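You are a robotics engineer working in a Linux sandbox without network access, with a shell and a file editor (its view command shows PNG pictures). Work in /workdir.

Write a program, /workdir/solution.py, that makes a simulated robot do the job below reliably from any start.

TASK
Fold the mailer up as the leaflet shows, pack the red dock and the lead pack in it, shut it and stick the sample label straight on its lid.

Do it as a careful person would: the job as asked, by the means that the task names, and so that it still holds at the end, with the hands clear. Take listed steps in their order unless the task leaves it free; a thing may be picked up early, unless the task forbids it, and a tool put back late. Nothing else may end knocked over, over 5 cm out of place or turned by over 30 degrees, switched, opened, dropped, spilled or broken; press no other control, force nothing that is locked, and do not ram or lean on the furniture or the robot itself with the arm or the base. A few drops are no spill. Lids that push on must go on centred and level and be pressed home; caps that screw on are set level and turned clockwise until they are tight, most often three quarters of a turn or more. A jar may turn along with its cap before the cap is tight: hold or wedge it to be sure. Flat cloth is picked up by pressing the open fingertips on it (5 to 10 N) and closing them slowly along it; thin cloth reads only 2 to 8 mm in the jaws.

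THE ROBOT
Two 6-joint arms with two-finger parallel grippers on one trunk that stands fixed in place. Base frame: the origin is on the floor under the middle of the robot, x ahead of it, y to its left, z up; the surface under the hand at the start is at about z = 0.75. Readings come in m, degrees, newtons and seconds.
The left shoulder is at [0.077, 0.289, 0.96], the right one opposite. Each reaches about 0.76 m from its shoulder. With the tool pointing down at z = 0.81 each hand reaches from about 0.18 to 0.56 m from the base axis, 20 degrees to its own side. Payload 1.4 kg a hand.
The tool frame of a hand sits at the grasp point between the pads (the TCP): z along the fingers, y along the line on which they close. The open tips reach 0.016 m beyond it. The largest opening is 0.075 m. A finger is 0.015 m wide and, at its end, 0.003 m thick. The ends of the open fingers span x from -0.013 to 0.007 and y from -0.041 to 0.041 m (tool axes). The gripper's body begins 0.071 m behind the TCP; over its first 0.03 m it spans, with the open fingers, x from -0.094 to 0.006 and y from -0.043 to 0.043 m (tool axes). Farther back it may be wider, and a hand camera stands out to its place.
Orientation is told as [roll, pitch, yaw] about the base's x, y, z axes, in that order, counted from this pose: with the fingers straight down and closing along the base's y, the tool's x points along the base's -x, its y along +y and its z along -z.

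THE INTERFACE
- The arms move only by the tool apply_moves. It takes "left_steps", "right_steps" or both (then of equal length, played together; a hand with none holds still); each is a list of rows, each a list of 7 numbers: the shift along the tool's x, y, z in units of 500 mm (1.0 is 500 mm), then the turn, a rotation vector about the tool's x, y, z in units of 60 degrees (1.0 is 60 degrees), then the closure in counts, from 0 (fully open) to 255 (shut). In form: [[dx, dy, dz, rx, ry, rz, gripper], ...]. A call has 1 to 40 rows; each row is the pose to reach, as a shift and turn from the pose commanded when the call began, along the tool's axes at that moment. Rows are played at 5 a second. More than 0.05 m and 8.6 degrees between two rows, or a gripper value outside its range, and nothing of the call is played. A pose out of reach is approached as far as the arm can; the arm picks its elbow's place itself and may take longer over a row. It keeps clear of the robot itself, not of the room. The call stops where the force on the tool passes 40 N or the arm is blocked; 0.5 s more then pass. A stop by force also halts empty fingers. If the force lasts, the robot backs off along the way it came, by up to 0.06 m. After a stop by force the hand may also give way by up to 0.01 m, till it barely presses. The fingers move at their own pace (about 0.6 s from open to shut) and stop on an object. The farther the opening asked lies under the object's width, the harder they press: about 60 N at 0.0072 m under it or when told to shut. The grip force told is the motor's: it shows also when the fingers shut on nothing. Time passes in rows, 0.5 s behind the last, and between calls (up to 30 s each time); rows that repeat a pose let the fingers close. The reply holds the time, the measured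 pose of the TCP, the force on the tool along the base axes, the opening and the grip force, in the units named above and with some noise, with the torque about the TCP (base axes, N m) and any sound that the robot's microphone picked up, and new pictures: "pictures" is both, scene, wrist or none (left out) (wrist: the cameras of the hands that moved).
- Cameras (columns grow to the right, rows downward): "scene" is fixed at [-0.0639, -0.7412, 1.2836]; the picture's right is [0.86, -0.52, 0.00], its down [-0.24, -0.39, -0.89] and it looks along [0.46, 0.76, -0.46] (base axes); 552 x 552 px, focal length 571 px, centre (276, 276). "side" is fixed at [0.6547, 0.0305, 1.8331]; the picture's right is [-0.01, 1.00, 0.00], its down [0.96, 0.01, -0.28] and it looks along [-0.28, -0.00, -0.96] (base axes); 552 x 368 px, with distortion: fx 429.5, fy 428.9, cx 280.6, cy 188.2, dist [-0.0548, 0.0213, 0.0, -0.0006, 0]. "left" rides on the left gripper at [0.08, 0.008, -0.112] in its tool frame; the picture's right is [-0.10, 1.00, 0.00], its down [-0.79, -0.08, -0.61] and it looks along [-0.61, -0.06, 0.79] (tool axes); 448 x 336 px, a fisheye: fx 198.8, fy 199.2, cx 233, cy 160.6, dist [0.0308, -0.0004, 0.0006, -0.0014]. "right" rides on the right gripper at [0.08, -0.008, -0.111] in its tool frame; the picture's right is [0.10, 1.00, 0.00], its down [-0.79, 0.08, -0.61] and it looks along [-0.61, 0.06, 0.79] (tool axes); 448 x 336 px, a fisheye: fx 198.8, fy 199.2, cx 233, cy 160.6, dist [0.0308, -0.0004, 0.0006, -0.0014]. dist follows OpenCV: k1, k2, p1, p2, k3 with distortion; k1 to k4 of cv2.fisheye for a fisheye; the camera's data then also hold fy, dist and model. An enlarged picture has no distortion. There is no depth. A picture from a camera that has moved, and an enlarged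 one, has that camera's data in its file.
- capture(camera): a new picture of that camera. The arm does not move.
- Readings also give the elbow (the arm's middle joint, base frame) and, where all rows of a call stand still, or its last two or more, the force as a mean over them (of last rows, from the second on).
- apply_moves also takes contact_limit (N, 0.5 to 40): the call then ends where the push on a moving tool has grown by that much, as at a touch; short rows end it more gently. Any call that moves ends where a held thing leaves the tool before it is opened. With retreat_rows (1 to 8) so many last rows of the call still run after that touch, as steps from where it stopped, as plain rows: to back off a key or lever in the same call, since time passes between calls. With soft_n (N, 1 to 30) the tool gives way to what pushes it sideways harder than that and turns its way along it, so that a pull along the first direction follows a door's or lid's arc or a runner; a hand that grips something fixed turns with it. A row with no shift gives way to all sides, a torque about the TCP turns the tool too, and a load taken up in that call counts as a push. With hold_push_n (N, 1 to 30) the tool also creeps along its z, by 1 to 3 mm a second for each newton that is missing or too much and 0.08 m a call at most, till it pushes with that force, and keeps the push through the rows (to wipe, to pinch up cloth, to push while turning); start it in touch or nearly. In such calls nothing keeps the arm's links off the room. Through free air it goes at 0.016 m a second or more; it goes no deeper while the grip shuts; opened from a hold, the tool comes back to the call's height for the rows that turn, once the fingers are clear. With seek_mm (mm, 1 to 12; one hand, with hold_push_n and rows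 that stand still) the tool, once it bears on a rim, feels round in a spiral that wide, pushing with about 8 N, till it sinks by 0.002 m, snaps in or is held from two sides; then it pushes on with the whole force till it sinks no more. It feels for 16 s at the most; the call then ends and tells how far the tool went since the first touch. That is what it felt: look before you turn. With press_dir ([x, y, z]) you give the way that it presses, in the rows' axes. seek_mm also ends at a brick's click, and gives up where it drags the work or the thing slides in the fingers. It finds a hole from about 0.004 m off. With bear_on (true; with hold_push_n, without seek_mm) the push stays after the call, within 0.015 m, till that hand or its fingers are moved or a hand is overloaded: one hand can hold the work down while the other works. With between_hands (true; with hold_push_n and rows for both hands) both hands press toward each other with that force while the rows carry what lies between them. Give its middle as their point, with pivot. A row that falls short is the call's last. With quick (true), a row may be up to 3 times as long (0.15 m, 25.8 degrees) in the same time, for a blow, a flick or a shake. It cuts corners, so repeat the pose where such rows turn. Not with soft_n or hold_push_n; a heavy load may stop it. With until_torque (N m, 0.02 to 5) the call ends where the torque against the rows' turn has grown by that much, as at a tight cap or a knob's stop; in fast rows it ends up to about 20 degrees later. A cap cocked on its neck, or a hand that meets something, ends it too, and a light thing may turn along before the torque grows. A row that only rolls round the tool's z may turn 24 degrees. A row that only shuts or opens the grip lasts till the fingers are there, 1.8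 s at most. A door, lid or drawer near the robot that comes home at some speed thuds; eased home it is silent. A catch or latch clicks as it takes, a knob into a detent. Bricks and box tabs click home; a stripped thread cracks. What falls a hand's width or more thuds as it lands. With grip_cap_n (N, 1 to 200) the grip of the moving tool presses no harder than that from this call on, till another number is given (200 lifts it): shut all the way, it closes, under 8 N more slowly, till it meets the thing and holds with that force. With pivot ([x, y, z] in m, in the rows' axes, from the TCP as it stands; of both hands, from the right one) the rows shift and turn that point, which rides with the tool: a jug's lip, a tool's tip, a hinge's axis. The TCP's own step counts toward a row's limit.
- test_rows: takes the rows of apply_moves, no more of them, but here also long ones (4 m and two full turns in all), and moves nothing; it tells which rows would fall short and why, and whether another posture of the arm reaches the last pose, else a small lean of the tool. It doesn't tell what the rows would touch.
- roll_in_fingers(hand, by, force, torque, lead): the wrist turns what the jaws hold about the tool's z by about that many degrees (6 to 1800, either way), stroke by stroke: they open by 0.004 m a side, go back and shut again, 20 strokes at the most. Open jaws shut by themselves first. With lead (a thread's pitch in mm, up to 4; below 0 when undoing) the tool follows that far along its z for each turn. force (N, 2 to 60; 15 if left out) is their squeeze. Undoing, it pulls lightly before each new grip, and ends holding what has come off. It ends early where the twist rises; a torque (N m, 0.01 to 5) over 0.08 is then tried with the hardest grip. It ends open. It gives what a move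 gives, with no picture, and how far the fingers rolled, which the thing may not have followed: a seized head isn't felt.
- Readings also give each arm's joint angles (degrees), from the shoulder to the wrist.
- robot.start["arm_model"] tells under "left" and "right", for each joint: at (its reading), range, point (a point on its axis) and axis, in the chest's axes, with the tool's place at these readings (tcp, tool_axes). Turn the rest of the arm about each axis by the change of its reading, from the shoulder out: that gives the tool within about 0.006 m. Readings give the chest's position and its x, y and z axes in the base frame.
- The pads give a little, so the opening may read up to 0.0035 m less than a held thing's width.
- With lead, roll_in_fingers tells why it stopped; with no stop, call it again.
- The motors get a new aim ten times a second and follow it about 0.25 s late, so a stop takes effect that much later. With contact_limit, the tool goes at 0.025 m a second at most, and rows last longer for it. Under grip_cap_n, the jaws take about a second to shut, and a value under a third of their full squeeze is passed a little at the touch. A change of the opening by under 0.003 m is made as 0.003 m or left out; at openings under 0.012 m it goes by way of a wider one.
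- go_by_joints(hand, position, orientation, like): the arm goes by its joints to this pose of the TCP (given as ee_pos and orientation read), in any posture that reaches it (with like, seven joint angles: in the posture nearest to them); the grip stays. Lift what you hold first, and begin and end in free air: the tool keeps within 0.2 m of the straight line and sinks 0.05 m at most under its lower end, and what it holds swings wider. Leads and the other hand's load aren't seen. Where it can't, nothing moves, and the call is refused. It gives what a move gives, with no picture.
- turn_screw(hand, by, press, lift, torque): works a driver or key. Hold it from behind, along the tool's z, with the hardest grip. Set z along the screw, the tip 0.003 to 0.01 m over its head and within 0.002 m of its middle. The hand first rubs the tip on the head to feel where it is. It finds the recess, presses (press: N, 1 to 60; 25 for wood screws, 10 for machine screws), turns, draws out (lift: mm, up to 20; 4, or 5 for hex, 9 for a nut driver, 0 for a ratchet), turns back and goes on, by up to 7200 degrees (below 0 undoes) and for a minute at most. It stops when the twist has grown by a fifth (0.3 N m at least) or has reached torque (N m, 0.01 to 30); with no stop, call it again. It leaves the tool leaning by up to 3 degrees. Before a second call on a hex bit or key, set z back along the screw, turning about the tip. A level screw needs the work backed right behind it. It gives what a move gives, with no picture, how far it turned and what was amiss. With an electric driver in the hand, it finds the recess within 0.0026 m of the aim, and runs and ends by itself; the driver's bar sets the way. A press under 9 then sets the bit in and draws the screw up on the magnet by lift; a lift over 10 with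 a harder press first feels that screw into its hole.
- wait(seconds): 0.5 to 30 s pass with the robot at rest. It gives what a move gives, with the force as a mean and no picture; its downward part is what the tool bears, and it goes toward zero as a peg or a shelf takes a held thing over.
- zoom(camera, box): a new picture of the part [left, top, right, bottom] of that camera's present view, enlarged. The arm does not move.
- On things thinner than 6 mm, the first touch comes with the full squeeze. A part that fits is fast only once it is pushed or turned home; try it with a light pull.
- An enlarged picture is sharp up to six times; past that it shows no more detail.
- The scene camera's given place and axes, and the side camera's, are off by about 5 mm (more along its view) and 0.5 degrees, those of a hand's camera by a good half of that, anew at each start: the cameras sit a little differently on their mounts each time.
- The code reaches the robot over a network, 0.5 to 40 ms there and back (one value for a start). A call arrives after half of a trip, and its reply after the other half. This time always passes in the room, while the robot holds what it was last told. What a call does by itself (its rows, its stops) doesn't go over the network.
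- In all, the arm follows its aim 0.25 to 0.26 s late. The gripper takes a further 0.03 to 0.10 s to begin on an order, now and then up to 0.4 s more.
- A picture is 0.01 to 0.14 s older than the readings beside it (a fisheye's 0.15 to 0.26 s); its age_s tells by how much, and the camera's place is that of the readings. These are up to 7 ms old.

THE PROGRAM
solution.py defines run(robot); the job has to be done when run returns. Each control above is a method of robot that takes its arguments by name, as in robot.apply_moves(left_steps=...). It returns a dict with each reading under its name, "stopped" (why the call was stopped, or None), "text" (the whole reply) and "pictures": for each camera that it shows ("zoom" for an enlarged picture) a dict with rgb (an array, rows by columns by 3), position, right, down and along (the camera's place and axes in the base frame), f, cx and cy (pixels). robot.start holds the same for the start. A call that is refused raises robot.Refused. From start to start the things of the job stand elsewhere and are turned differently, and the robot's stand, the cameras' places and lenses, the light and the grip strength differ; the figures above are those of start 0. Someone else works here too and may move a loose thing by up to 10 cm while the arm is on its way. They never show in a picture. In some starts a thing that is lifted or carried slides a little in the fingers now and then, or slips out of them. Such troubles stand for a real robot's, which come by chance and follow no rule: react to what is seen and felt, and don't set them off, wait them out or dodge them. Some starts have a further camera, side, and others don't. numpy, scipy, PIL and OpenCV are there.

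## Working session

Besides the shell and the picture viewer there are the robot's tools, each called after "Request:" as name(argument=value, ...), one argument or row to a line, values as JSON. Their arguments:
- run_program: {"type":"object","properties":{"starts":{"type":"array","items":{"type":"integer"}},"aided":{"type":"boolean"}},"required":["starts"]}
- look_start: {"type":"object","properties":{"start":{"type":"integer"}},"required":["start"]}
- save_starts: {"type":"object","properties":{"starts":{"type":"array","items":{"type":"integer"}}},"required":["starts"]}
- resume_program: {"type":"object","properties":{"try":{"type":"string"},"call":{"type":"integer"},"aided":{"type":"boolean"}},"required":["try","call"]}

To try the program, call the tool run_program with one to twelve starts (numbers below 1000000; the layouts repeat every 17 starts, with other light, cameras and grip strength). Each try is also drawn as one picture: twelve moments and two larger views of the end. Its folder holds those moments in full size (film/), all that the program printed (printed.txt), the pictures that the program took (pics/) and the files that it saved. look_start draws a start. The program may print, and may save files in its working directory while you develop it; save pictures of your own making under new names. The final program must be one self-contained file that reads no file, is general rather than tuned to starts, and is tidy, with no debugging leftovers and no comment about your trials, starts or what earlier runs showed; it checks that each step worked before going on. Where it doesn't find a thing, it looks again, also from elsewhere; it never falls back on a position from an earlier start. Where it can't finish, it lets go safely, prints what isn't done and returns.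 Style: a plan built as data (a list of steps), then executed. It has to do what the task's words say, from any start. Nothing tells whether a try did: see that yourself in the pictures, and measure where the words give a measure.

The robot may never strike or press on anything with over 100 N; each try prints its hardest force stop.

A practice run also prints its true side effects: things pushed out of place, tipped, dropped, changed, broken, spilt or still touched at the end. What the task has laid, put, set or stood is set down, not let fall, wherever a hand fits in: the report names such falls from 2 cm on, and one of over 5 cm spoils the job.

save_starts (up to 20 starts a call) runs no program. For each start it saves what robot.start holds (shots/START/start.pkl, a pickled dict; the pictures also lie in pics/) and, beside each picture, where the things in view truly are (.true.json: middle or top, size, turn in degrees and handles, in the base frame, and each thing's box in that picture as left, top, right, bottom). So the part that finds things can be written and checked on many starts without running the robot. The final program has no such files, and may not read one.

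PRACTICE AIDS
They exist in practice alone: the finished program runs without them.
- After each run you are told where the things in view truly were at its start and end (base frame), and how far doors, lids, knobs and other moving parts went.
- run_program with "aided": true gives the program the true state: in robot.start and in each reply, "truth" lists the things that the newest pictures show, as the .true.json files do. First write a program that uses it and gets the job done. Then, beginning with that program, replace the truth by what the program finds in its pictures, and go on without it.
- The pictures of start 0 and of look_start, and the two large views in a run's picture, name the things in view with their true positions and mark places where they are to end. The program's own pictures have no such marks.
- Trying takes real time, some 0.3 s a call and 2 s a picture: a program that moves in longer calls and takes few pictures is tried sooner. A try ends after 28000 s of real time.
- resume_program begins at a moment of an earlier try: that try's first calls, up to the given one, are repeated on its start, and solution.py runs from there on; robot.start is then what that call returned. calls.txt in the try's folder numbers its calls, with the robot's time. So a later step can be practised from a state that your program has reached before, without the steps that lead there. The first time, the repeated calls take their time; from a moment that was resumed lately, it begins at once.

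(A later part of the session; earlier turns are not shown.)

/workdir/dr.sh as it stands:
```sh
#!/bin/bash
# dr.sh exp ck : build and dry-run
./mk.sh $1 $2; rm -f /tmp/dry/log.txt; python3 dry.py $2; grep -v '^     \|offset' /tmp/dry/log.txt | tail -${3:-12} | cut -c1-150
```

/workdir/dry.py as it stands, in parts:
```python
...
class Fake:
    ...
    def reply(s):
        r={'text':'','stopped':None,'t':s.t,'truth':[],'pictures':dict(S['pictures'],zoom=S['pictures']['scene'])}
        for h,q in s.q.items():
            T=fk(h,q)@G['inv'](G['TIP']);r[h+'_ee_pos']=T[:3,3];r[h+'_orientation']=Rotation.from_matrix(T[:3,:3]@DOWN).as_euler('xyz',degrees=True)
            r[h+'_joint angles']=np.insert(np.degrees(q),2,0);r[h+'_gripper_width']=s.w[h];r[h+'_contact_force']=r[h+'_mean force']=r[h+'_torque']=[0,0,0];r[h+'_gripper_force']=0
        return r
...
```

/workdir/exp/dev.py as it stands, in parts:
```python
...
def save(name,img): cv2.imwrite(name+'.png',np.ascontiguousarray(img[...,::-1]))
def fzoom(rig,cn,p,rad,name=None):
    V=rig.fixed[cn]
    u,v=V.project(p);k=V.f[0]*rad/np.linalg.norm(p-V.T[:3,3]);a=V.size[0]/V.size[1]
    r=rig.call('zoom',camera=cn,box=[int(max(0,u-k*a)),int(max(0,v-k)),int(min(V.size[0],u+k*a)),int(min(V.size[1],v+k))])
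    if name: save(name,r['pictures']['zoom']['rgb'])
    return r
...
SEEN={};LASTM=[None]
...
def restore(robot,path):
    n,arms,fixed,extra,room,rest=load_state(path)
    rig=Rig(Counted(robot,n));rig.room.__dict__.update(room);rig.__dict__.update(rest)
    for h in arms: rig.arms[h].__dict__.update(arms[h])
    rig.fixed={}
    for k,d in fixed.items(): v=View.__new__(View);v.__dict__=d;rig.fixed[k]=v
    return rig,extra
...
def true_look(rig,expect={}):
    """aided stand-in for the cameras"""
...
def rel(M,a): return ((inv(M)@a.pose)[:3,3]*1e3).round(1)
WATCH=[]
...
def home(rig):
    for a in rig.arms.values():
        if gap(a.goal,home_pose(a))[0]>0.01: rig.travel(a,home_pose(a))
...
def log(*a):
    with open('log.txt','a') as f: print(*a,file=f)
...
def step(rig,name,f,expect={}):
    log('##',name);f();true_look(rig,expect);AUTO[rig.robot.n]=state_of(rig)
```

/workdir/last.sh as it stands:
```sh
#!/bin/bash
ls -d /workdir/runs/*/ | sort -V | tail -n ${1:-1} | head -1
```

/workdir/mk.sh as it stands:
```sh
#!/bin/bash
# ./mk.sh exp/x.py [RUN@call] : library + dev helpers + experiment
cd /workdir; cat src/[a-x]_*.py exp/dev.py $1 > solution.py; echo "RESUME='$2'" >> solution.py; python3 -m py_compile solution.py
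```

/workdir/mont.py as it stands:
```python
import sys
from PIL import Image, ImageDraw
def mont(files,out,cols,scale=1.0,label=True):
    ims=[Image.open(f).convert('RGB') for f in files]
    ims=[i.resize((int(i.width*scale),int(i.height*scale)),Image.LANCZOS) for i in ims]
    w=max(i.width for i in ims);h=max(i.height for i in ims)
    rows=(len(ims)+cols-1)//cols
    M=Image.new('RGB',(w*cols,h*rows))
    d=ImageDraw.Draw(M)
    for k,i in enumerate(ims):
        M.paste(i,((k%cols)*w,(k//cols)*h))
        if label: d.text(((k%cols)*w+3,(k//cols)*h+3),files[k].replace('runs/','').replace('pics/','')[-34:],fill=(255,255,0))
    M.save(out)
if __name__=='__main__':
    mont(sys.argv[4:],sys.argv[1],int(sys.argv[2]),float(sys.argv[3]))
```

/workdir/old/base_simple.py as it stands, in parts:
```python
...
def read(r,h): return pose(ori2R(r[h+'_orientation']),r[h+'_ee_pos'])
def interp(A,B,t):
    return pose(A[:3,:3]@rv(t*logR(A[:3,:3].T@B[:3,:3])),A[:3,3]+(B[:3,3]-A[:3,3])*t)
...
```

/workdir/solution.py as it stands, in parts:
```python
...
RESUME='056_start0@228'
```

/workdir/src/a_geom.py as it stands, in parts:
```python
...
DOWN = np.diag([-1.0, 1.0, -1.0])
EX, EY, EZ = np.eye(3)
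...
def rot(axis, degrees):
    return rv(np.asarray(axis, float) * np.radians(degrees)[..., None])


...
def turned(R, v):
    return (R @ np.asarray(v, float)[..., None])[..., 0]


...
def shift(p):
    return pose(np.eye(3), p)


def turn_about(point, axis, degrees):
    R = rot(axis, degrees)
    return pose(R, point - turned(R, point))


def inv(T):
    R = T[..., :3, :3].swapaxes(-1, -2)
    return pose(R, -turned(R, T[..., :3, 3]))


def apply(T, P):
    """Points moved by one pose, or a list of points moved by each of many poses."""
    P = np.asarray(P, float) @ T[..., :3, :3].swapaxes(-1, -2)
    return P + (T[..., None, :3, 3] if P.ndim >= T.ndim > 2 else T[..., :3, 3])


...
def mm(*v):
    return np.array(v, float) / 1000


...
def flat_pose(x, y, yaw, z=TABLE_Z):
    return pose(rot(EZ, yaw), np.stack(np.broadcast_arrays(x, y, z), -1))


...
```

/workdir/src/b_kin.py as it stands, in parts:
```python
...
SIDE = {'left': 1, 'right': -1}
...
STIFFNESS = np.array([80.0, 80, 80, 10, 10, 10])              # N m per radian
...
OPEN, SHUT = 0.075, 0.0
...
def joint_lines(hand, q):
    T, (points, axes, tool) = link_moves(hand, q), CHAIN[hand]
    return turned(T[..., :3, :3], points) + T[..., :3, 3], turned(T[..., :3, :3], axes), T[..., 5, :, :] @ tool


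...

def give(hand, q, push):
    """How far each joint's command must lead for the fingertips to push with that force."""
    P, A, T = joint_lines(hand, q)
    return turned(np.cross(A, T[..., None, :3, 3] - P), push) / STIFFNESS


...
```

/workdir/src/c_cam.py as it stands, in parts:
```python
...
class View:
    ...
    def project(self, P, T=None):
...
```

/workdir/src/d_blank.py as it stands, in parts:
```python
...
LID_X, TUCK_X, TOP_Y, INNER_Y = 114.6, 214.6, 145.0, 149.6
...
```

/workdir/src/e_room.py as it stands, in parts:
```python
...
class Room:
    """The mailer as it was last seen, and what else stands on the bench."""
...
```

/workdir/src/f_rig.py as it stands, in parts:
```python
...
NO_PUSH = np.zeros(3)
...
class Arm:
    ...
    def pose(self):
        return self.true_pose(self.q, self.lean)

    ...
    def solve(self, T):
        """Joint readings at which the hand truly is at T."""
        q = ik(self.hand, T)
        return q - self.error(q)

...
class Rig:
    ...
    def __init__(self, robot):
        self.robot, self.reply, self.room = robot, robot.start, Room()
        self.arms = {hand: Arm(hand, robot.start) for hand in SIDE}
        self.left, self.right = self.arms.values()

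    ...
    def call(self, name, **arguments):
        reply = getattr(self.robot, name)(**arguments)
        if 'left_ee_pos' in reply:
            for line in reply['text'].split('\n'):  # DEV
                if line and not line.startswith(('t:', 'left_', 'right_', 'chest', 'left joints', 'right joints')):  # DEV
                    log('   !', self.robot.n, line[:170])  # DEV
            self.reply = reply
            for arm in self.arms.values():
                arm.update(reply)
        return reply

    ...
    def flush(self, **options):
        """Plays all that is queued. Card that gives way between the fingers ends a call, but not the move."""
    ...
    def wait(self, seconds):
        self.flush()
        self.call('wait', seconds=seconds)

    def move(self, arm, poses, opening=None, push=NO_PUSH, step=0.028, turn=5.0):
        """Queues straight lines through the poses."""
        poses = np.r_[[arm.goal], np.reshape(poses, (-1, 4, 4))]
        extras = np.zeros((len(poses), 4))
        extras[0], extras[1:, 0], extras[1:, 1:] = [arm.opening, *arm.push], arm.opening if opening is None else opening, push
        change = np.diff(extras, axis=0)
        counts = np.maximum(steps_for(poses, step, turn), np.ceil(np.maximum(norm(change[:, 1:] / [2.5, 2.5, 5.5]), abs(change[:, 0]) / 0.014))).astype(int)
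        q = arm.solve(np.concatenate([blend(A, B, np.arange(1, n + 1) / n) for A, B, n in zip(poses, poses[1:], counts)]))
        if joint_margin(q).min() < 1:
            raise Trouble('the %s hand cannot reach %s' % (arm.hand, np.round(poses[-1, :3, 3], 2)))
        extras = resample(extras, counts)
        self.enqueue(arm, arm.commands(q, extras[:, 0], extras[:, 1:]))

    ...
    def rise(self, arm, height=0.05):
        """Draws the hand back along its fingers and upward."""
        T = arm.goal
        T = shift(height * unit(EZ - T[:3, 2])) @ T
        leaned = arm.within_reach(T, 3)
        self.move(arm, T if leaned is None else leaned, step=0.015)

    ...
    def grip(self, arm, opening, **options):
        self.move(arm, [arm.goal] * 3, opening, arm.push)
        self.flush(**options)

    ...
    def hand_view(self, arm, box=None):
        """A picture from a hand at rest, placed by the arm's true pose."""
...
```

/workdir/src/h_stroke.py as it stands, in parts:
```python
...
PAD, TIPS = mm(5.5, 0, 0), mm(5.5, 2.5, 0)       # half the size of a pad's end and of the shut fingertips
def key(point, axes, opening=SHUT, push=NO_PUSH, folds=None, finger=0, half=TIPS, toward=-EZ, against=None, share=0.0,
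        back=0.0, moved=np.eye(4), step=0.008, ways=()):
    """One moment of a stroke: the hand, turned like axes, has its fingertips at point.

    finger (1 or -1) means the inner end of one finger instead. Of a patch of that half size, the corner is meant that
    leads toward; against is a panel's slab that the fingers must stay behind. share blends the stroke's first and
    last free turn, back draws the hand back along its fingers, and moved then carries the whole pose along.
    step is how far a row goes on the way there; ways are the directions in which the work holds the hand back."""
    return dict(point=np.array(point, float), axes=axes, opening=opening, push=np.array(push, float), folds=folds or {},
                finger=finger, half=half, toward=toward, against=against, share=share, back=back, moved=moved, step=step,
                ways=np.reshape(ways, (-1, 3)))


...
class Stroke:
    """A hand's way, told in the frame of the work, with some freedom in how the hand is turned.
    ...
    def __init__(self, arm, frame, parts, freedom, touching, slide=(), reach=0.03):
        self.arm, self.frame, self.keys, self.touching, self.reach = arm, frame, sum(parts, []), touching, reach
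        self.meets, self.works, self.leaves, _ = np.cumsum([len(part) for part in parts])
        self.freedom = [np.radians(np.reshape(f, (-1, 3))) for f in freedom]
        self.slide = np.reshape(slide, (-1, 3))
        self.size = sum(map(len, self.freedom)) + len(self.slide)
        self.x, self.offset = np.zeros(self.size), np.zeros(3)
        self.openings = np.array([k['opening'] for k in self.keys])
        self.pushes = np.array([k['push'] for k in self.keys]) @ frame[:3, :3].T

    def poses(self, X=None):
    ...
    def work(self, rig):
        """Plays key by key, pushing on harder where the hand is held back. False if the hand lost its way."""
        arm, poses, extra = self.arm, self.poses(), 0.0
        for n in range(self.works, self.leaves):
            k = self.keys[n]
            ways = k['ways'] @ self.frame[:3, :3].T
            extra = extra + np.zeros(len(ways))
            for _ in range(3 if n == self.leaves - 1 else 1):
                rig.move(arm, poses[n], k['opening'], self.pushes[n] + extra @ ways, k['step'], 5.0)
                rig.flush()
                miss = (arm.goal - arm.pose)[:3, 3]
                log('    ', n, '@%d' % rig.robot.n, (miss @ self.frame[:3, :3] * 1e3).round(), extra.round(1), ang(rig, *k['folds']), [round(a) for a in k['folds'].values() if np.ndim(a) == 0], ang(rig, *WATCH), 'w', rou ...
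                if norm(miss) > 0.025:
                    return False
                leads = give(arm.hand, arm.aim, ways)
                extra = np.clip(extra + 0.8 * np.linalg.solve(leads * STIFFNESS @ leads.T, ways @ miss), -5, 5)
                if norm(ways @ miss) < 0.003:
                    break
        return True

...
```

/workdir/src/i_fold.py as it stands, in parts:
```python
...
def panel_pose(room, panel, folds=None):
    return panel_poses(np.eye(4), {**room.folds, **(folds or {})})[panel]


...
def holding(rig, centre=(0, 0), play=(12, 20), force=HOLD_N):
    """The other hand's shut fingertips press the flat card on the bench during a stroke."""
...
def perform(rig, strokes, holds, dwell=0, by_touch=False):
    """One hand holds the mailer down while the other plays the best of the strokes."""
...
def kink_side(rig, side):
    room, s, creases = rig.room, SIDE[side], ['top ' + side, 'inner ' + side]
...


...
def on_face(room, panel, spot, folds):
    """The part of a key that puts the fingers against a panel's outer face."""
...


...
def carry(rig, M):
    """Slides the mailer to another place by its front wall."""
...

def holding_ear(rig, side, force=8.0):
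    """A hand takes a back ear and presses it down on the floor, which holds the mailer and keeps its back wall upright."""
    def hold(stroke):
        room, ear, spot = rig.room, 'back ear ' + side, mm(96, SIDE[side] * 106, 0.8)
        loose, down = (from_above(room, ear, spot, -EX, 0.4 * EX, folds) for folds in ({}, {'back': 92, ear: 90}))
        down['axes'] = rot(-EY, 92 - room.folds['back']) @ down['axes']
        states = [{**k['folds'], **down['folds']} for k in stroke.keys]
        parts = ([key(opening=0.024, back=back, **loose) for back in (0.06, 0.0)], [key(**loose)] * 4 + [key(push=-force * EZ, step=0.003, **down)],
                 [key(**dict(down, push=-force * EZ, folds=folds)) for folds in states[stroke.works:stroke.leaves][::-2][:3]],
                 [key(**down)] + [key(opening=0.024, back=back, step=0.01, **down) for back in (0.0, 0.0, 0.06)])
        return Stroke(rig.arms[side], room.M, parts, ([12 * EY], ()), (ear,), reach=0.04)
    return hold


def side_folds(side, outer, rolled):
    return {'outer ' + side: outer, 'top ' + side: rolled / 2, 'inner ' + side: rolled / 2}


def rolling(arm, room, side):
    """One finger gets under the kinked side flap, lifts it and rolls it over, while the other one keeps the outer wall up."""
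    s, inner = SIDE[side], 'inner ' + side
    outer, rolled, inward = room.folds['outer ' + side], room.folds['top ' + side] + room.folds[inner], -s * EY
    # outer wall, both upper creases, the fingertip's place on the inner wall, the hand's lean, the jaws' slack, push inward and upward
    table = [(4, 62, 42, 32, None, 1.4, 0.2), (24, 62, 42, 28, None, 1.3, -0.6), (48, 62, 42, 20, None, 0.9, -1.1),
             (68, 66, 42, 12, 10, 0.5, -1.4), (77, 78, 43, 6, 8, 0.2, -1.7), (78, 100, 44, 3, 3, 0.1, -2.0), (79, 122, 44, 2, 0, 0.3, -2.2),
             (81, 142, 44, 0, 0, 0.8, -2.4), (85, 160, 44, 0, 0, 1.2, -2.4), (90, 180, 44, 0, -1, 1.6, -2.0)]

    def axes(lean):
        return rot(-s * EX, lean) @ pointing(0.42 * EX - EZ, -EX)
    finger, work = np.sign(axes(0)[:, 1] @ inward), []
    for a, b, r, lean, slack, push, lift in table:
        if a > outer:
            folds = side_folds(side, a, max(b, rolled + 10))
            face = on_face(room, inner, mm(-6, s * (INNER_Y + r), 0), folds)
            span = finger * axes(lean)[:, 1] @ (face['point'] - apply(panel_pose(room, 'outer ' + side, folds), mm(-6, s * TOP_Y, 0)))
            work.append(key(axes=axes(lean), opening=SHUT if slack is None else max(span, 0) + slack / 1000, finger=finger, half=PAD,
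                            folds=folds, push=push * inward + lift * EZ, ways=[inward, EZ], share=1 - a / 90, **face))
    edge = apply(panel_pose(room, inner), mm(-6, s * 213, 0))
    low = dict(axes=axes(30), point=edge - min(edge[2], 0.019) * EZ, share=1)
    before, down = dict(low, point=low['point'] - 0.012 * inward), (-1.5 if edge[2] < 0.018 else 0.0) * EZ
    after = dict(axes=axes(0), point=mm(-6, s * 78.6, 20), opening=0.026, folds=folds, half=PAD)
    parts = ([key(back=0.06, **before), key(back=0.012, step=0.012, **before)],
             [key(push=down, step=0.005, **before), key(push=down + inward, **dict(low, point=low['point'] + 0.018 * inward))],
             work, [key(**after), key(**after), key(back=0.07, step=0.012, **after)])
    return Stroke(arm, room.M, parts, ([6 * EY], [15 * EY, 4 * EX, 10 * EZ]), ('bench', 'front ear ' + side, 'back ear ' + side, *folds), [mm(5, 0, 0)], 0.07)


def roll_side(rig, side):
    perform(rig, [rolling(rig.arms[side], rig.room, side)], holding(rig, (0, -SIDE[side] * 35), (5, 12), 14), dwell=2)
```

Request:
resume_program(
  try="056_start0",
  call=228,
  aided=true,
)

```text
start 0: the program ran to its end; ended at 451 s after 15 calls; force stops 0; side effects: none; picture: runs/057_start0/film.png
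truly, at the start (base frame, m): mailer middle [0.377, 0.041, 0.751], turned -106.0 degrees; red dock middle [0.244, -0.265, 0.778], turned -106.0 degrees; mailer inside top [0.381, 0.04, 0.752], turned -106.0 degrees; lead pack middle [0.332, -0.296, 0.764], turned -112.0 degrees; sample label middle [0.466, 0.32, 0.825], turned -70.0 degrees; mailer right inner wall middle [0.327, -0.133, 0.751], turned to -0.0 degrees (shut 90.0, open 0.0); mailer right wall top middle [0.336, -0.1, 0.751], turned to -0.0 degrees (shut 90.0, open 0.0); mailer right outer wall middle [0.346, -0.067, 0.751], turned to -0.0 degrees (shut 90.0, open 0.0); mailer right front ear middle [0.271, -0.033, 0.751], turned to -0.0 degrees (shut 90.0, open 0.0); mailer left front ear middle [0.326, 0.161, 0.751], turned to -0.0 degrees (shut 90.0, open 0.0); mailer front wall middle [0.297, 0.064, 0.751], turned to 0.0 degrees (shut 90.0, open 0.0); mailer right back ear middle [0.427, -0.078, 0.751], turned to 0.0 degrees (shut 90.0, open 0.0); mailer left outer wall middle [0.407, 0.15, 0.751], turned to -0.0 degrees (shut 90.0, open 0.0); sample tray middle [0.286, -0.28, 0.756], turned -109.0 degrees; mailer left wall top middle [0.417, 0.183, 0.751], turned to -0.0 degrees (shut 90.0, open 0.0); mailer left inner wall middle [0.426, 0.215, 0.751], turned to -0.0 degrees (shut 90.0, open 0.0)
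truly, at the end (base frame, m): mailer middle [0.382, -0.029, 0.751], turned -102.0 degrees; red dock middle [0.244, -0.267, 0.778], turned -108.0 degrees; mailer inside top [0.386, -0.029, 0.752], turned -102.0 degrees; lead pack middle [0.331, -0.299, 0.764], turned -113.0 degrees; sample label middle [0.466, 0.32, 0.825], turned -70.0 degrees; mailer back wall middle [0.44, -0.041, 0.782], turned to 75.2 degrees (shut 90.0, open 0.0); mailer front wall middle [0.331, -0.018, 0.783], turned to 86.9 degrees (shut 90.0, open 0.0); mailer left inner wall middle [0.401, 0.062, 0.814], turned to 72.2 degrees (shut 90.0, open 0.0); mailer left back ear middle [0.435, 0.043, 0.786], turned to 84.0 degrees (shut 90.0, open 0.0); mailer left front ear middle [0.369, 0.056, 0.782], turned to 85.0 degrees (shut 90.0, open 0.0); mailer lid middle [0.493, -0.052, 0.832], turned to -52.2 degrees (shut 90.0, open 0.0); mailer right back ear middle [0.403, -0.114, 0.786], turned to 86.9 degrees (shut 90.0, open 0.0); mailer left outer wall middle [0.403, 0.071, 0.775], turned to 49.4 degrees (shut 90.0, open 0.0); mailer left wall top middle [0.407, 0.091, 0.802], turned to 40.1 degrees (shut 90.0, open 0.0); mailer right front ear middle [0.334, -0.106, 0.782], turned to 71.1 degrees (shut 90.0, open 0.0); mailer left lid wing middle [0.507, 0.04, 0.845], turned to 35.0 degrees (shut 90.0, open 0.0)
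truly, parts that move: mailer right inner wall turns from 90 (shut) to 0 (open) degrees: -0 at the start, -0 to -0 on the way, 0 at the end; mailer right wall top turns from 90 (shut) to 0 (open) degrees: -0 at the start, -0 to -0 on the way, 0 at the end; mailer right outer wall turns from 90 (shut) to 0 (open) degrees: -0 at the start, -0 to 5.8 on the way, 0.1 at the end; mailer right front ear turns from 90 (shut) to 0 (open) degrees: -0 at the start, -0 to 84.5 on the way, 71.1 at the end; mailer left front ear turns from 90 (shut) to 0 (open) degrees: -0 at the start, -0 to 90.7 on the way, 85 at the end; mailer front wall turns from 90 (shut) to 0 (open) degrees: 0 at the start, 0 to 87.7 on the way, 86.9 at the end; mailer right back ear turns from 90 (shut) to 0 (open) degrees: 0 at the start, 0 to 94.6 on the way, 86.9 at the end; mailer left outer wall turns from 90 (shut) to 0 (open) degrees: -0 at the start, -0 to 90.5 on the way, 49.4 at the end
```

```bash
cd /workdir && cat $(./last.sh)/log.txt | cut -c1-240; d=$(./last.sh); python3 mont.py v/a.png 4 0.9 $d/[abcd].png 2>/dev/null
```

```text
== @229 t438 back=91 BEL=90 BER=94 front=87 FEL=89 FER=84 IL=103 lid=-50 OL=90 TL=72 WL=44 M [389. -19.] -10.5
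['stopped', 'text', 't', 'chest position', 'chest axes', 'truth', 'pictures', 'arm_model']
up 230 [23.  84.3 17.5] 0.0302 [ 1. -2. -2.] [89.6, 68.4, 103.6, 87.3, 91.3]
up 231 [24.5 84.2 20.9] 0.0302 [ 1. -1. -1.] [89.6, 66.3, 104.5, 87.3, 91.3]
up 232 [23.9 84.5 24.2] 0.0302 [ 1. -0. -2.] [89.5, 64.5, 105.9, 87.3, 91.3]
up 233 [23.  84.9 26.2] 0.0302 [ 0. -0. -2.] [89.5, 63.5, 106.9, 87.3, 91.3]
up 234 [23.2 86.  66.7] 0.0594 [-0.  0. -2.] [75.8, 41.0, 73.3, 87.3, 91.3]
up 235 [ 22.   87.4 105.6] 0.0745 [ 0. -0. -2.] [51.2, 40.5, 72.8, 87.3, 91.4]
b 237 [ 20.5  88.1 104.5] 0.0745 [-1. -0. -2.] [49.4, 40.1, 72.2, 86.9, 75.2]
== @237 t447 back=75 BEL=84 BER=87 front=87 FEL=85 FER=71 IL=72 lid=-50 OL=49 TL=40 WL=35 M [374. -15.] -8.9
```

```bash
cd /workdir && cat > exp/q3.py <<'E'
def main(robot):
    rig,X=restore(robot,RESUME);room=rig.room;true_look(rig)
    M=room.M;a,b=rig.left,rig.right
    def show(t): log(t,rig.robot.n,rel(M,a),a.width,rig.reply['left_gripper_force'],a.force.round(),[SEEN.get(k) for k in('outer left','top left','inner left','front','back')],(inv(M)@a.pose)[:3,1].round(2))
    show('start')
    rig.grip(a,0.006);show('6mm')
    for k in range(2):
        rig.move(a,shift(-0.005*EZ)@a.goal,step=0.002);rig.flush();show('down')
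    T=a.goal;c=apply(M,mm(-35,78.6,66))
    for r in(6,-6,0):
        rig.move(a,turn_about(c,M[:3,0],r)@T,turn=1.5);rig.flush();show(r)
    rig.grip(a,0.010);show('10mm')
    for r in(8,14,0):
        rig.move(a,turn_about(c,M[:3,0],r)@T,turn=1.5);rig.flush();show(r)
    rig.wait(5);show('wait')
    v=rig.hand_view(a);u,w=v.project(apply(M,mm(-50,78,64)));save('a',rig.hand_view(a,(u-48,w-36,u+48,w+36)).rgb)
    fzoom(rig,'scene',apply(M,mm(-40,70,64)),0.05,'b')
E
./dr.sh exp/q3.py 056_start0@223 2
```

```text
dry ok, t=15 
0 234 [ 19.8  78.7 -28. ] 0.009999999999999997 0 [0. 0. 0.] [None, None, None, None, None] [0.   1.   0.01]
wait 235 [ 19.8  78.7 -28. ] 0.009999999999999997 0 [0. 0. 0.] [None, None, None, None, None] [0.   1.   0.01]
```

Request:
resume_program(
  try="056_start0",
  call=223,
  aided=true,
)

```text
start 0: the program ran to its end; ended at 457 s after 16 calls; force stops 0; side effects: sample box right back ear is still touched; sample box left side is still touched; sample box left roll is still touched; picture: runs/058_start0/film.png
truly, at the start (base frame, m): mailer middle [0.377, 0.041, 0.751], turned -106.0 degrees; red dock middle [0.244, -0.265, 0.778], turned -106.0 degrees; mailer inside top [0.381, 0.04, 0.752], turned -106.0 degrees; lead pack middle [0.332, -0.296, 0.764], turned -112.0 degrees; sample label middle [0.466, 0.32, 0.825], turned -70.0 degrees; mailer right inner wall middle [0.327, -0.133, 0.751], turned to -0.0 degrees (shut 90.0, open 0.0); mailer right wall top middle [0.336, -0.1, 0.751], turned to -0.0 degrees (shut 90.0, open 0.0); mailer right outer wall middle [0.346, -0.067, 0.751], turned to -0.0 degrees (shut 90.0, open 0.0); mailer right front ear middle [0.271, -0.033, 0.751], turned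 to -0.0 degrees (shut 90.0, open 0.0); mailer left front ear middle [0.326, 0.161, 0.751], turned to -0.0 degrees (shut 90.0, open 0.0); mailer front wall middle [0.297, 0.064, 0.751], turned to 0.0 degrees (shut 90.0, open 0.0); mailer right back ear middle [0.427, -0.078, 0.751], turned to 0.0 degrees (shut 90.0, open 0.0); mailer left outer wall middle [0.407, 0.15, 0.751], turned to -0.0 degrees (shut 90.0, open 0.0); sample tray middle [0.286, -0.28, 0.756], turned -109.0 degrees; mailer left wall top middle [0.417, 0.183, 0.751], turned to -0.0 degrees (shut 90.0, open 0.0); mailer left inner wall middle [0.426, 0.215, 0.751], turned to -0.0 degrees (shut 90.0, open 0.0)
truly, at the end (base frame, m): mailer middle [0.399, -0.034, 0.751], turned -105.0 degrees; red dock middle [0.244, -0.267, 0.778], turned -108.0 degrees; mailer inside top [0.403, -0.035, 0.752], turned -105.0 degrees; lead pack middle [0.331, -0.299, 0.764], turned -113.0 degrees; sample label middle [0.466, 0.32, 0.825], turned -70.0 degrees; mailer left back ear middle [0.446, 0.035, 0.781], turned to 89.5 degrees (shut 90.0, open 0.0); mailer left inner wall middle [0.418, 0.04, 0.783], turned to 84.5 degrees (shut 90.0, open 0.0); mailer left outer wall middle [0.419, 0.045, 0.783], turned to 89.5 degrees (shut 90.0, open 0.0); mailer right back ear middle [0.407, -0.115, 0.781], turned to 93.1 degrees (shut 90.0, open 0.0); mailer right front ear middle [0.35, -0.104, 0.782], turned to 84.4 degrees (shut 90.0, open 0.0); mailer left wall top middle [0.419, 0.043, 0.815], turned to 95.6 degrees (shut 90.0, open 0.0); mailer left front ear middle [0.39, 0.05, 0.782], turned to 89.4 degrees (shut 90.0, open 0.0); mailer right outer wall middle [0.37, -0.143, 0.751], turned to 0.5 degrees (shut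 90.0, open 0.0); mailer back wall middle [0.448, -0.046, 0.783], turned to 91.2 degrees (shut 90.0, open 0.0); mailer right wall top middle [0.362, -0.176, 0.752], turned to 0.0 degrees (shut 90.0, open 0.0); mailer left lid wing middle [0.5, 0.035, 0.857], turned to 35.0 degrees (shut 90.0, open 0.0)
truly, parts that move: mailer right inner wall turns from 90 (shut) to 0 (open) degrees: -0 at the start, -0 to -0 on the way, 0 at the end; mailer right wall top turns from 90 (shut) to 0 (open) degrees: -0 at the start, -0 to -0 on the way, 0 at the end; mailer right outer wall turns from 90 (shut) to 0 (open) degrees: -0 at the start, -0 to 1.5 on the way, 0.5 at the end; mailer right front ear turns from 90 (shut) to 0 (open) degrees: -0 at the start, -0 to 84.5 on the way, 84.4 at the end; mailer left front ear turns from 90 (shut) to 0 (open) degrees: -0 at the start, -0 to 90.7 on the way, 89.4 at the end; mailer front wall turns from 90 (shut) to 0 (open) degrees: 0 at the start, 0 to 88 on the way, 88 at the end; mailer right back ear turns from 90 (shut) to 0 (open) degrees: 0 at the start, 0 to 94.6 on the way, 93.1 at the end; mailer left outer wall turns from 90 (shut) to 0 (open) degrees: -0 at the start, -0 to 90.5 on the way, 89.5 at the end
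```

```bash
cd /workdir && cat $(./last.sh)/log.txt | cut -c1-240; d=$(./last.sh); python3 mont.py v/a.png 4 1.2 $d/[abcd].png 2>/dev/null
```

```text
== @224 t435 back=91 BEL=90 BER=94 front=87 FEL=89 FER=84 IL=103 lid=-50 OL=90 TL=75 WL=44 M [389. -19.] -10.5
start 224 [32.8 79.2 16.8] 0.0095 1.6 [-15.   8.  27.] [89.6, 74.7, 102.6, 87.3, 91.3] [ 0.02  1.   -0.02]
6mm 225 [36.6 78.7 17.6] 0.0073 12.5 [-13.   9.  26.] [89.7, 74.1, 104.6, 87.3, 91.3] [ 0.02  1.   -0.02]
down 226 [36.7 78.9 17.1] 0.0071 11.7 [-14.  10.  30.] [89.8, 74.1, 104.9, 87.3, 91.3] [ 0.02  1.   -0.03]
down 227 [35.6 79.7 13.8] 0.0071 11.8 [-16.  11.  33.] [89.8, 74.1, 104.9, 87.3, 91.3] [ 0.02  1.   -0.02]
6 228 [36.6 80.3 15.5] 0.0084 20.5 [-15.  12.  32.] [89.9, 73.9, 105.1, 87.3, 91.3] [0.05 1.   0.05]
   ! 229 heard: click
-6 229 [37.9 78.9 13.8] 0.0065 8.5 [-16.   4.  34.] [89.6, 94.4, 86.0, 87.7, 91.2] [ 0.    1.   -0.05]
0 230 [39.9 80.  17.3] 0.0065 8.1 [-17.  11.  30.] [90.2, 94.4, 86.0, 87.9, 91.2] [ 0.01  1.   -0.01]
10mm 231 [39.7 78.  17.4] 0.0095 2.8 [-18.   9.  32.] [90.4, 94.4, 86.0, 88.0, 91.2] [0.02 1.   0.  ]
8 232 [46.4 82.6 19.3] 0.0105 8.1 [-14.   8.  25.] [90.4, 95.9, 84.5, 88.0, 91.2] [0.01 0.99 0.1 ]
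14 233 [46.7 83.9 19.1] 0.012 18.1 [-13.   7.  23.] [90.4, 95.9, 84.5, 88.0, 91.2] [0.01 0.99 0.15]
   ! 234 stopped in row 7 (left hand): the held thing left the tool; the commanded pose is now the measured one
0 235 [47.5 77.2 20.2] 0.0092 1.0 [-13.   4.  25.] [89.7, 95.7, 84.5, 88.0, 91.2] [ 0.    1.   -0.01]
wait 236 [48.5 76.9 19.9] 0.009 0.2 [-10.   3.  20.] [89.6, 95.6, 84.5, 88.0, 91.2] [ 0.    1.   -0.02]
```

```bash
cd /workdir
python3 - <<'E'
def sub(f,*pairs):
    s=open(f).read()
    for a,b in pairs:
        assert a in s,(f,a)
        s=s.replace(a,b)
    open(f,'w').write(s)
open('/workdir/ed.py','w').write('''def sub(f,*pairs):
    s=open(f).read()
    for a,b in pairs:
        assert a in s,(f,a)
        s=s.replace(a,b)
    open(f,'w').write(s)
def block(f,first,nxt,new):
    s=open(f).read();a=s.index(first);b=s.index(nxt,a+1) if nxt else len(s)
    open(f,'w').write(s[:a]+new+s[b:])
''')
from ed import *
sub('src/b_kin.py',('''    """How far each joint's command must lead for the fingertips to push with that force."""
    P, A, T = joint_lines(hand, q)
    return turned(np.cross(A, T[..., None, :3, 3] - P), push) / STIFFNESS''','''    """How far each joint's command must lead for the fingertips to push with that force (and torque)."""
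    P, A, T = joint_lines(hand, q)
    return turned(np.concatenate([np.cross(A, T[..., None, :3, 3] - P), A], -1), wrench(push)) / STIFFNESS'''),
('def give(','''def wrench(push):
    """A force, with no torque unless it comes with one."""
    return np.concatenate([push, np.zeros(np.shape(push))], -1)[..., :6]


def give('''))
sub('src/f_rig.py',("extras = np.zeros((len(poses), 4))","extras = np.zeros((len(poses), 7))"),
("[arm.opening, *arm.push], arm.opening if opening is None else opening, push","[arm.opening, *wrench(arm.push)], arm.opening if opening is None else opening, wrench(push)"),
("change[:, 1:] /","change[:, 1:4] /"),
("            self.reply = reply\n","            self.reply = reply\n            self.clicks += len(re.findall('heard:.*click', reply['text']))\n"),
("self.robot, self.reply, self.room = robot, robot.start, Room()","self.robot, self.reply, self.room, self.clicks = robot, robot.start, Room(), 0"))
sub('src/h_stroke.py',("push=np.array(push, float)","push=wrench(push)"),
("np.array([k['push'] for k in self.keys]) @ frame[:3, :3].T","np.array([k['push'] for k in self.keys]) @ np.kron(np.eye(2), frame[:3, :3].T)"),
("self.pushes[n] + extra @ ways","self.pushes[n] + wrench(extra @ ways)"))
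block('src/i_fold.py','def holding_ear',None,'''def side_folds(side, outer, rolled):
    top = max(12, rolled - 125)
    return {'outer ' + side: outer, 'top ' + side: top, 'inner ' + side: rolled - top}


# Rolling a side in: the outer wall, both upper creases, the fingertip's place on the inner wall,
# the hand's lean outward and toward the robot, the jaws' slack, and the push inward and upward.
ROLL = [(4, 60, 42, 32, 23, None, 0.9, 1.6), (24, 60, 42, 28, 23, None, 0.6, 1.2), (48, 60, 42, 20, 23, None, 0.3, 0.9),
        (68, 60, 42, 14, 23, 12, 0.1, 0.3), (83, 66, 42, 12, 23, 13, 0.1, -0.8), (85, 86, 43, 12, 23, 11, 0.1, -1.6),
        (87, 104, 44, 8, 25, 5, 0.5, -2.0), (90, 122, 44, 4, 28, 0, 1.5, -2.2), (90, 142, 44, 0, 31, 0, 1.8, -2.4),
        (90, 160, 46, 0, 35, 0, 1.8, -2.4), (90, 174, 50, 0, 38, 1, 1.2, -1.5)]
PALM = mm(5, 0, -76)


def rolling(arm, room, side):
    """One finger gets under the kinked side flap, lifts it and rolls it over, while the other one keeps the outer wall up.

    Then it lays the inner wall against the ears, where the slot is, and the palm presses the tab home."""
    s, inner = SIDE[side], 'inner ' + side
    outer, rolled, inward = room.folds['outer ' + side], room.folds['top ' + side] + room.folds[inner], -s * EY

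    def axes(outward, backward):
        return rot(-s * EX, outward) @ rot(-EY, backward) @ DOWN
    finger, work = -s, []
    for a, b, r, outward, backward, slack, push, lift in ROLL:
        if a > outer:
            folds, R, x = side_folds(side, a, max(b, rolled + 10)), axes(outward, backward), np.interp(backward, [23, 38], [0, 18])
            face = on_face(room, inner, mm(x, s * (INNER_Y + r), 0), folds)
            span = finger * R[:, 1] @ (face['point'] - apply(panel_pose(room, 'outer ' + side, folds), mm(x, s * TOP_Y, 0)))
            work.append(key(axes=R, opening=SHUT if slack is None else max(span, 0) + slack / 1000, finger=finger, half=PAD,
                            folds=folds, push=push * inward + lift * EZ, ways=[inward, EZ][int(a > 86):], share=1 - a / 90, **face))
    wall = dict(axes=R, finger=finger, half=NO_PUSH, folds=folds)
    for z, out, down in [(15, 2.5, 0), (10, 3.5, 4), (9, 3.5, 14), (9, 3.5, 24)]:
        push = np.r_[-out * inward - down * EZ, np.cross(R @ PALM, -down * EZ)]
        work.append(key(mm(x, s * 76, z), opening=0.012, push=push, step=0.002, **wall))
    edge = apply(panel_pose(room, inner), mm(0, s * 213, 0))
    low = dict(axes=axes(30, 23), point=edge - min(edge[2], 0.019) * EZ, share=1)
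    before, down = dict(low, point=low['point'] - 0.012 * inward), (-1.5 if edge[2] < 0.018 else 0.0) * EZ
    parts = ([key(back=0.06, **before), key(back=0.012, step=0.012, **before)],
             [key(push=down, step=0.005, **before), key(push=down + inward, **dict(low, point=low['point'] + 0.018 * inward))], work,
             [key(mm(x, s * y, z), opening=opening, step=0.012, **wall) for y, z, opening in [(72, 14, 0.013), (66, 22, 0.026), (66, 90, 0.026)]])
    return Stroke(arm, room.M, parts, ((), [15 * EY, 3 * EX, 10 * EZ]), ('bench', 'front ear ' + side, 'back ear ' + side, *folds), (), 0.11)


def roll_side(rig, side):
    perform(rig, [rolling(rig.arms[side], rig.room, side)], holding(rig, (10, -SIDE[side] * 35), (5, 12), 16), dwell=1)

''')
E
cat > exp/q4.py <<'E'
def main(robot):
    rig,X=restore(robot,RESUME);room=rig.room;true_look(rig);rig.clicks=0
    M=room.M;a,b=rig.left,rig.right;F=room.folds;WATCH[:]=['front','back']
    rig.move(a,M@pose(rot(-EY,45)@DOWN,mm(22,78.6,24)),0.03,step=0.006);rig.move(a,shift(0.07*EZ)@a.goal,step=0.012);rig.grip(b,0.024);rig.rise(b);true_look(rig,{'outer left':90,'top left':94,'inner left':86,'back':88})
    step(rig,'carry',lambda:carry(rig,flat_pose(0.39,0.075,-5)))
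    side='right'
    for k in range(3):
        if F['top '+side]+F['inner '+side]<14: step(rig,'kink',lambda:kink_side(rig,side),{'inner '+side:20})
    step(rig,'roll',lambda:roll_side(rig,side))
E
./dr.sh exp/q4.py 058_start0@230 22
```

```text
dry ok, t=34 
why right [0. 0. 0.]
  key 11 room 0.0  strain 0.0  other 0.4
  key 12 room 0.0  strain 0.0  other 0.9
  key 13 room 0.0  strain 0.0  other 0.5
why left [-0.7  0.3  0.2 -1.1 -0.7]
  key 1 room 0.6 ball51@[ 51.  83. 121.] strain 0.0  other 0.0
  key 2 room 0.8 ball51@[ 54.  80. 114.] strain 0.0  other 0.0
  key 3 room 0.8 ball51@[ 54.  80. 114.] strain 0.0  other 0.0
  key 4 room 0.8 ball51@[ 54.  80. 114.] strain 0.0  other 0.0
  key 5 room 0.8 ball51@[ 54.  80. 114.] strain 0.0  other 0.0
  key 6 room 0.8 ball51@[ 54.  80. 114.] strain 0.0  other 0.0
  key 7 room 0.8 ball51@[ 54.  80. 114.] strain 0.0  other 0.0
File "solution.py", line 1415, in <lambda>
    step(rig,'roll',lambda:roll_side(rig,side))
  File "solution.py", line 1288, in roll_side
    perform(rig, [rolling(rig.arms[side], rig.room, side)], holding(rig, (10, -SIDE[side] * 35), (5, 12), 16), dwell=1)
  File "solution.py", line 1043, in perform
    stroke, hold = plan_pair(rig.room, strokes, holds)
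  File "solution.py", line 1005, in plan_pair
    raise Trouble('there is no room for both hands')
sol.Trouble: there is no room for both hands
```

```bash
cd /workdir && sed -i 's/holding(rig, (10, -SIDE\[side\] \* 35), (5, 12), 16)/holding(rig, (-5, -SIDE[side] * 38), (12, 10), 16)/' src/i_fold.py && ./dr.sh exp/q4.py 058_start0@230 22
```

```text
dry ok, t=48 
## carry
   plan left 0 0.0 [0.]
## kink
   plan right 0 0 0.0 [0. 0. 0. 0. 0.] 0.0 [0. 0. 0. 0. 0.]
## roll
   plan right 3 0 0.77 [0. 0. 0.] 0.8 [-0.8  0.5  0.6 -0.6 -2. ]
ine 1288, in roll_side
    perform(rig, [rolling(rig.arms[side], rig.room, side)], holding(rig, (-5, -SIDE[side] * 38), (12, 10), 16), dwell=1)
  File "solution.py", line 1055, in perform
    if stroke.work(rig):
  File "solution.py", line 934, in work
    rig.move(arm, poses[n], k['opening'], self.pushes[n] + wrench(extra @ ways), k['step'], 5.0)
ValueError: matmul: Input operand 1 has a mismatch in its core dimension 0, with gufunc signature (n?,k),(k,m?)->(n?,m?) (size 1 is different from 2)
```

```bash
cd /workdir && python3 - <<'E'
from ed import *
sub('src/h_stroke.py',("self.poses(), 0.0\n","self.poses(), np.zeros(3)\n"),("extra = extra + np.zeros(len(ways))","extra = ways @ extra @ ways"),
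("wrench(extra @ ways)","wrench(extra)"),("extra.round(1)","(ways @ extra).round(1)"),
("extra = np.clip(extra + 0.8 * np.linalg.solve(leads * STIFFNESS @ leads.T, ways @ miss), -5, 5)","extra = np.clip(ways @ extra + 0.8 * np.linalg.solve(leads * STIFFNESS @ leads.T, ways @ miss), -5, 5) @ ways"))
sub('src/i_fold.py',("(83, 66, 42, 12, 23, 13, 0.1, -0.8), (85, 86, 43, 12,","(83, 66, 41, 12, 23, 13, 0.1, -0.8), (85, 86, 40, 12,"),
("(87, 104, 44, 8,","(87, 104, 39, 12,"),("(90, 122, 44, 4,","(90, 122, 39, 11,"),("(90, 142, 44, 0,","(90, 142, 41, 8,"),("(90, 160, 46, 0,","(90, 160, 45, 4,"))
E
./dr.sh exp/q4.py 058_start0@230 22
```

```text
dry ok, t=61 
## carry
   plan left 0 0.0 [0.]
## kink
   plan right 0 0 0.0 [0. 0. 0. 0. 0.] 0.0 [0. 0. 0. 0. 0.]
## roll
   plan right 1 0 0.56 [0. 0. 0.] 0.57 [-0.6  0.6  0.  -0.4 -1.4]
```

Request:
resume_program(
  try="058_start0",
  call=230,
  aided=true,
)

```text
start 0: the program ran to its end; ended at 545 s after 48 calls; force stops 0; side effects: none; picture: runs/059_start0/film.png
truly, at the start (base frame, m): mailer middle [0.377, 0.041, 0.751], turned -106.0 degrees; red dock middle [0.244, -0.265, 0.778], turned -106.0 degrees; mailer inside top [0.381, 0.04, 0.752], turned -106.0 degrees; lead pack middle [0.332, -0.296, 0.764], turned -112.0 degrees; sample label middle [0.466, 0.32, 0.825], turned -70.0 degrees; mailer right inner wall middle [0.327, -0.133, 0.751], turned to -0.0 degrees (shut 90.0, open 0.0); mailer right wall top middle [0.336, -0.1, 0.751], turned to -0.0 degrees (shut 90.0, open 0.0); mailer right outer wall middle [0.346, -0.067, 0.751], turned to -0.0 degrees (shut 90.0, open 0.0); mailer right front ear middle [0.271, -0.033, 0.751], turned to -0.0 degrees (shut 90.0,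 open 0.0); mailer left front ear middle [0.326, 0.161, 0.751], turned to -0.0 degrees (shut 90.0, open 0.0); mailer front wall middle [0.297, 0.064, 0.751], turned to 0.0 degrees (shut 90.0, open 0.0); mailer right back ear middle [0.427, -0.078, 0.751], turned to 0.0 degrees (shut 90.0, open 0.0); mailer left outer wall middle [0.407, 0.15, 0.751], turned to -0.0 degrees (shut 90.0, open 0.0); sample tray middle [0.286, -0.28, 0.756], turned -109.0 degrees; mailer left wall top middle [0.417, 0.183, 0.751], turned to -0.0 degrees (shut 90.0, open 0.0); mailer left inner wall middle [0.426, 0.215, 0.751], turned to -0.0 degrees (shut 90.0, open 0.0)
truly, at the end (base frame, m): mailer middle [0.398, 0.063, 0.751], turned -98.0 degrees; red dock middle [0.244, -0.267, 0.778], turned -108.0 degrees; mailer inside top [0.402, 0.062, 0.752], turned -98.0 degrees; lead pack middle [0.331, -0.299, 0.764], turned -113.0 degrees; sample label middle [0.466, 0.32, 0.825], turned -70.0 degrees; mailer left wall top middle [0.409, 0.141, 0.815], turned to 93.2 degrees (shut 90.0, open 0.0); mailer right front ear middle [0.355, -0.02, 0.781], turned to 64.5 degrees (shut 90.0, open 0.0); mailer left front ear middle [0.381, 0.145, 0.781], turned to 89.5 degrees (shut 90.0, open 0.0); mailer right back ear middle [0.417, -0.03, 0.782], turned to 62.8 degrees (shut 90.0, open 0.0); mailer left inner wall middle [0.409, 0.138, 0.783], turned to 86.1 degrees (shut 90.0, open 0.0); mailer left outer wall middle [0.409, 0.143, 0.783], turned to 89.6 degrees (shut 90.0, open 0.0); mailer front wall middle [0.347, 0.07, 0.783], turned to 90.3 degrees (shut 90.0, open 0.0); mailer left back ear middle [0.439, 0.136, 0.782], turned to 89.4 degrees (shut 90.0, open 0.0); mailer right outer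 wall middle [0.382, -0.049, 0.751], turned to 0.0 degrees (shut 90.0, open 0.0); mailer right wall top middle [0.377, -0.083, 0.751], turned to 0.1 degrees (shut 90.0, open 0.0); mailer back wall middle [0.449, 0.055, 0.783], turned to 87.7 degrees (shut 90.0, open 0.0)
truly, parts that move: mailer right inner wall turns from 90 (shut) to 0 (open) degrees: -0 at the start, -0.1 to 0.1 on the way, 0.1 at the end; mailer right wall top turns from 90 (shut) to 0 (open) degrees: -0 at the start, -0.1 to 0.1 on the way, 0.1 at the end; mailer right outer wall turns from 90 (shut) to 0 (open) degrees: -0 at the start, -0 to 5.7 on the way, 0 at the end; mailer right front ear turns from 90 (shut) to 0 (open) degrees: -0 at the start, -0 to 84.4 on the way, 64.5 at the end; mailer left front ear turns from 90 (shut) to 0 (open) degrees: -0 at the start, -0 to 89.7 on the way, 89.5 at the end; mailer front wall turns from 90 (shut) to 0 (open) degrees: 0 at the start, 0 to 90.3 on the way, 90.3 at the end; mailer right back ear turns from 90 (shut) to 0 (open) degrees: 0 at the start, 0 to 94.3 on the way, 62.8 at the end; mailer left outer wall turns from 90 (shut) to 0 (open) degrees: -0 at the start, -0 to 90.2 on the way, 89.6 at the end
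```

```bash
cd /workdir && cat $(./last.sh)/log.txt | cut -c1-170
```

```text
== @231 t443 back=91 BEL=90 BER=94 front=88 FEL=90 FER=84 IL=103 lid=-50 OL=90 TL=94 WL=35 M [390. -18.] -11.2
== @233 t448 back=91 BEL=90 BER=87 front=89 FEL=89 FER=71 IL=103 lid=-51 OL=90 TL=93 WL=35 M [374. -15.] -9.3
## carry
   plan left 0 0.0 [0.]
     6 @237 [-2.  5. -0.] [] -99 [] 90/91 w 2 0
     7 @238 [-1. -0.  0.] [] -99 [] 90/91 w 2 0
== @239 t464 back=91 BEL=90 BER=87 front=90 FEL=90 FER=71 IL=103 lid=-50 OL=90 TL=93 WL=35 M [389.  77.] -5.3
## kink
   plan right 0 0 0.0 [0. 0. 0. 0. 0.] 0.0 [0. 0. 0. 0. 0.]
   offset [4.5 5.4 1.3]
     4 @242 [ -7. -21.   0.] [0.] 0/0 [6, 6] 90/91 w 50 50
     5 @243 [ -8. -23.   5.] [-1.4] 0/0 [13, 13] 90/91 w 50 50
== @245 t479 back=91 BEL=90 BER=87 front=90 FEL=90 FER=71 IL=103 lid=-50 OL=90 TL=93 WL=35 M [389.  77.] -5.3
## kink
   plan right 0 0 0.0 [0. 0. 0. 0. 0.] 0.0 [0. 0. 0. 0. 0.]
   offset [3.7 5.4 1.1]
     4 @248 [ -6. -22.  -0.] [0.] 0/0 [6, 6] 90/91 w 50 50
     5 @249 [ -5. -24.   5.] [-1.6] 0/0 [13, 13] 90/91 w 50 50
     6 @250 [ -3. -19.   9.] [-3.] 0/0 [15, 24] 90/91 w 50 50
     7 @251 [ 1. -1. 15.] [-3.7] 0/0 [14, 40] 90/91 w 50 50
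     7 @252 [ 1. -3. 13.] [-2.6] 0/0 [14, 40] 90/91 w 50 50
     7 @253 [ 1. -5. 13.] [-1.8] 0/0 [14, 40] 90/91 w 50 50
== @255 t497 back=91 BEL=90 BER=87 front=90 FEL=90 FER=71 IL=103 lid=-50 OL=90 TL=93 WL=35 M [389.  77.] -5.3
## kink
   plan right 0 0 0.0 [0. 0. 0. 0. 0.] 0.0 [0. 0. 0. 0. 0.]
   offset [3.8 5.4 1.6]
     4 @258 [ -6. -22.   0.] [0.] 0/0 [6, 6] 90/91 w 50 50
     5 @259 [ -7. -25.   3.] [-1.4] 0/0 [13, 13] 90/91 w 50 50
== @261 t510 back=91 BEL=90 BER=87 front=90 FEL=90 FER=71 IL=103 lid=-50 OL=90 TL=93 WL=35 M [389.  77.] -5.3
## roll
   plan right 3 0 0.53 [0. 0. 0.] 0.73 [-0.8  0.2  0.6  1.  -0.8]
     4 @264 [-9. -6. -8.] [0. 0.] 0/-0/-0 [4, 12, 48] 90/90 w 0 0
     5 @265 [-0. -3. -1.] [ 0.  -1.7] 0/-0/-0 [24, 12, 48] 90/90 w 0 0
     6 @266 [2. 2. 3.] [-0.6 -1.3] 0/-0/-0 [48, 12, 48] 90/90 w 0 0
     7 @267 [3. 5. 4.] [-0.7 -0.6] 0/-0/-0 [68, 12, 48] 90/90 w 46 46
     8 @268 [3. 5. 4.] [-0.5  0.2] 0/-0/-0 [83, 12, 54] 90/90 w 52 54
     9 @269 [4. 5. 5.] [-0.1  0.8] 0/-0/-0 [85, 12, 74] 90/90 w 52 53
     10 @270 [ 2. -1. -0.] [1.7] 0/-0/-0 [87, 12, 92] 90/90 w 44 44
     11 @271 [ 3. -8. -2.] [1.6] 0/-0/-0 [90, 12, 110] 90/90 w 32 32
     12 @272 [  4. -11.  -0.] [1.3] 0/-0/-0 [90, 17, 125] 90/90 w 24 24
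     13 @273 [  5. -13.  -2.] [1.3] 0/-0/-0 [90, 35, 125] 90/90 w 17 17
     14 @274 [ 3. -9.  0.] [0.9] 0/-0/-0 [90, 49, 125] 90/90 w 11 11
     15 @275 [-1. 10.  2.] [] 0/-0/-0 [90, 49, 125] 90/90 w 11 12
     16 @276 [ 1. 25.  8.] [] -0/0/0 [90, 49, 125] 90/90 w 11 12
== @278 t545 back=88 BEL=90 BER=63 front=90 FEL=90 FER=64 IL=103 lid=-51 OL=90 TL=93 WL=34 M [389.  77.] -5.3
```

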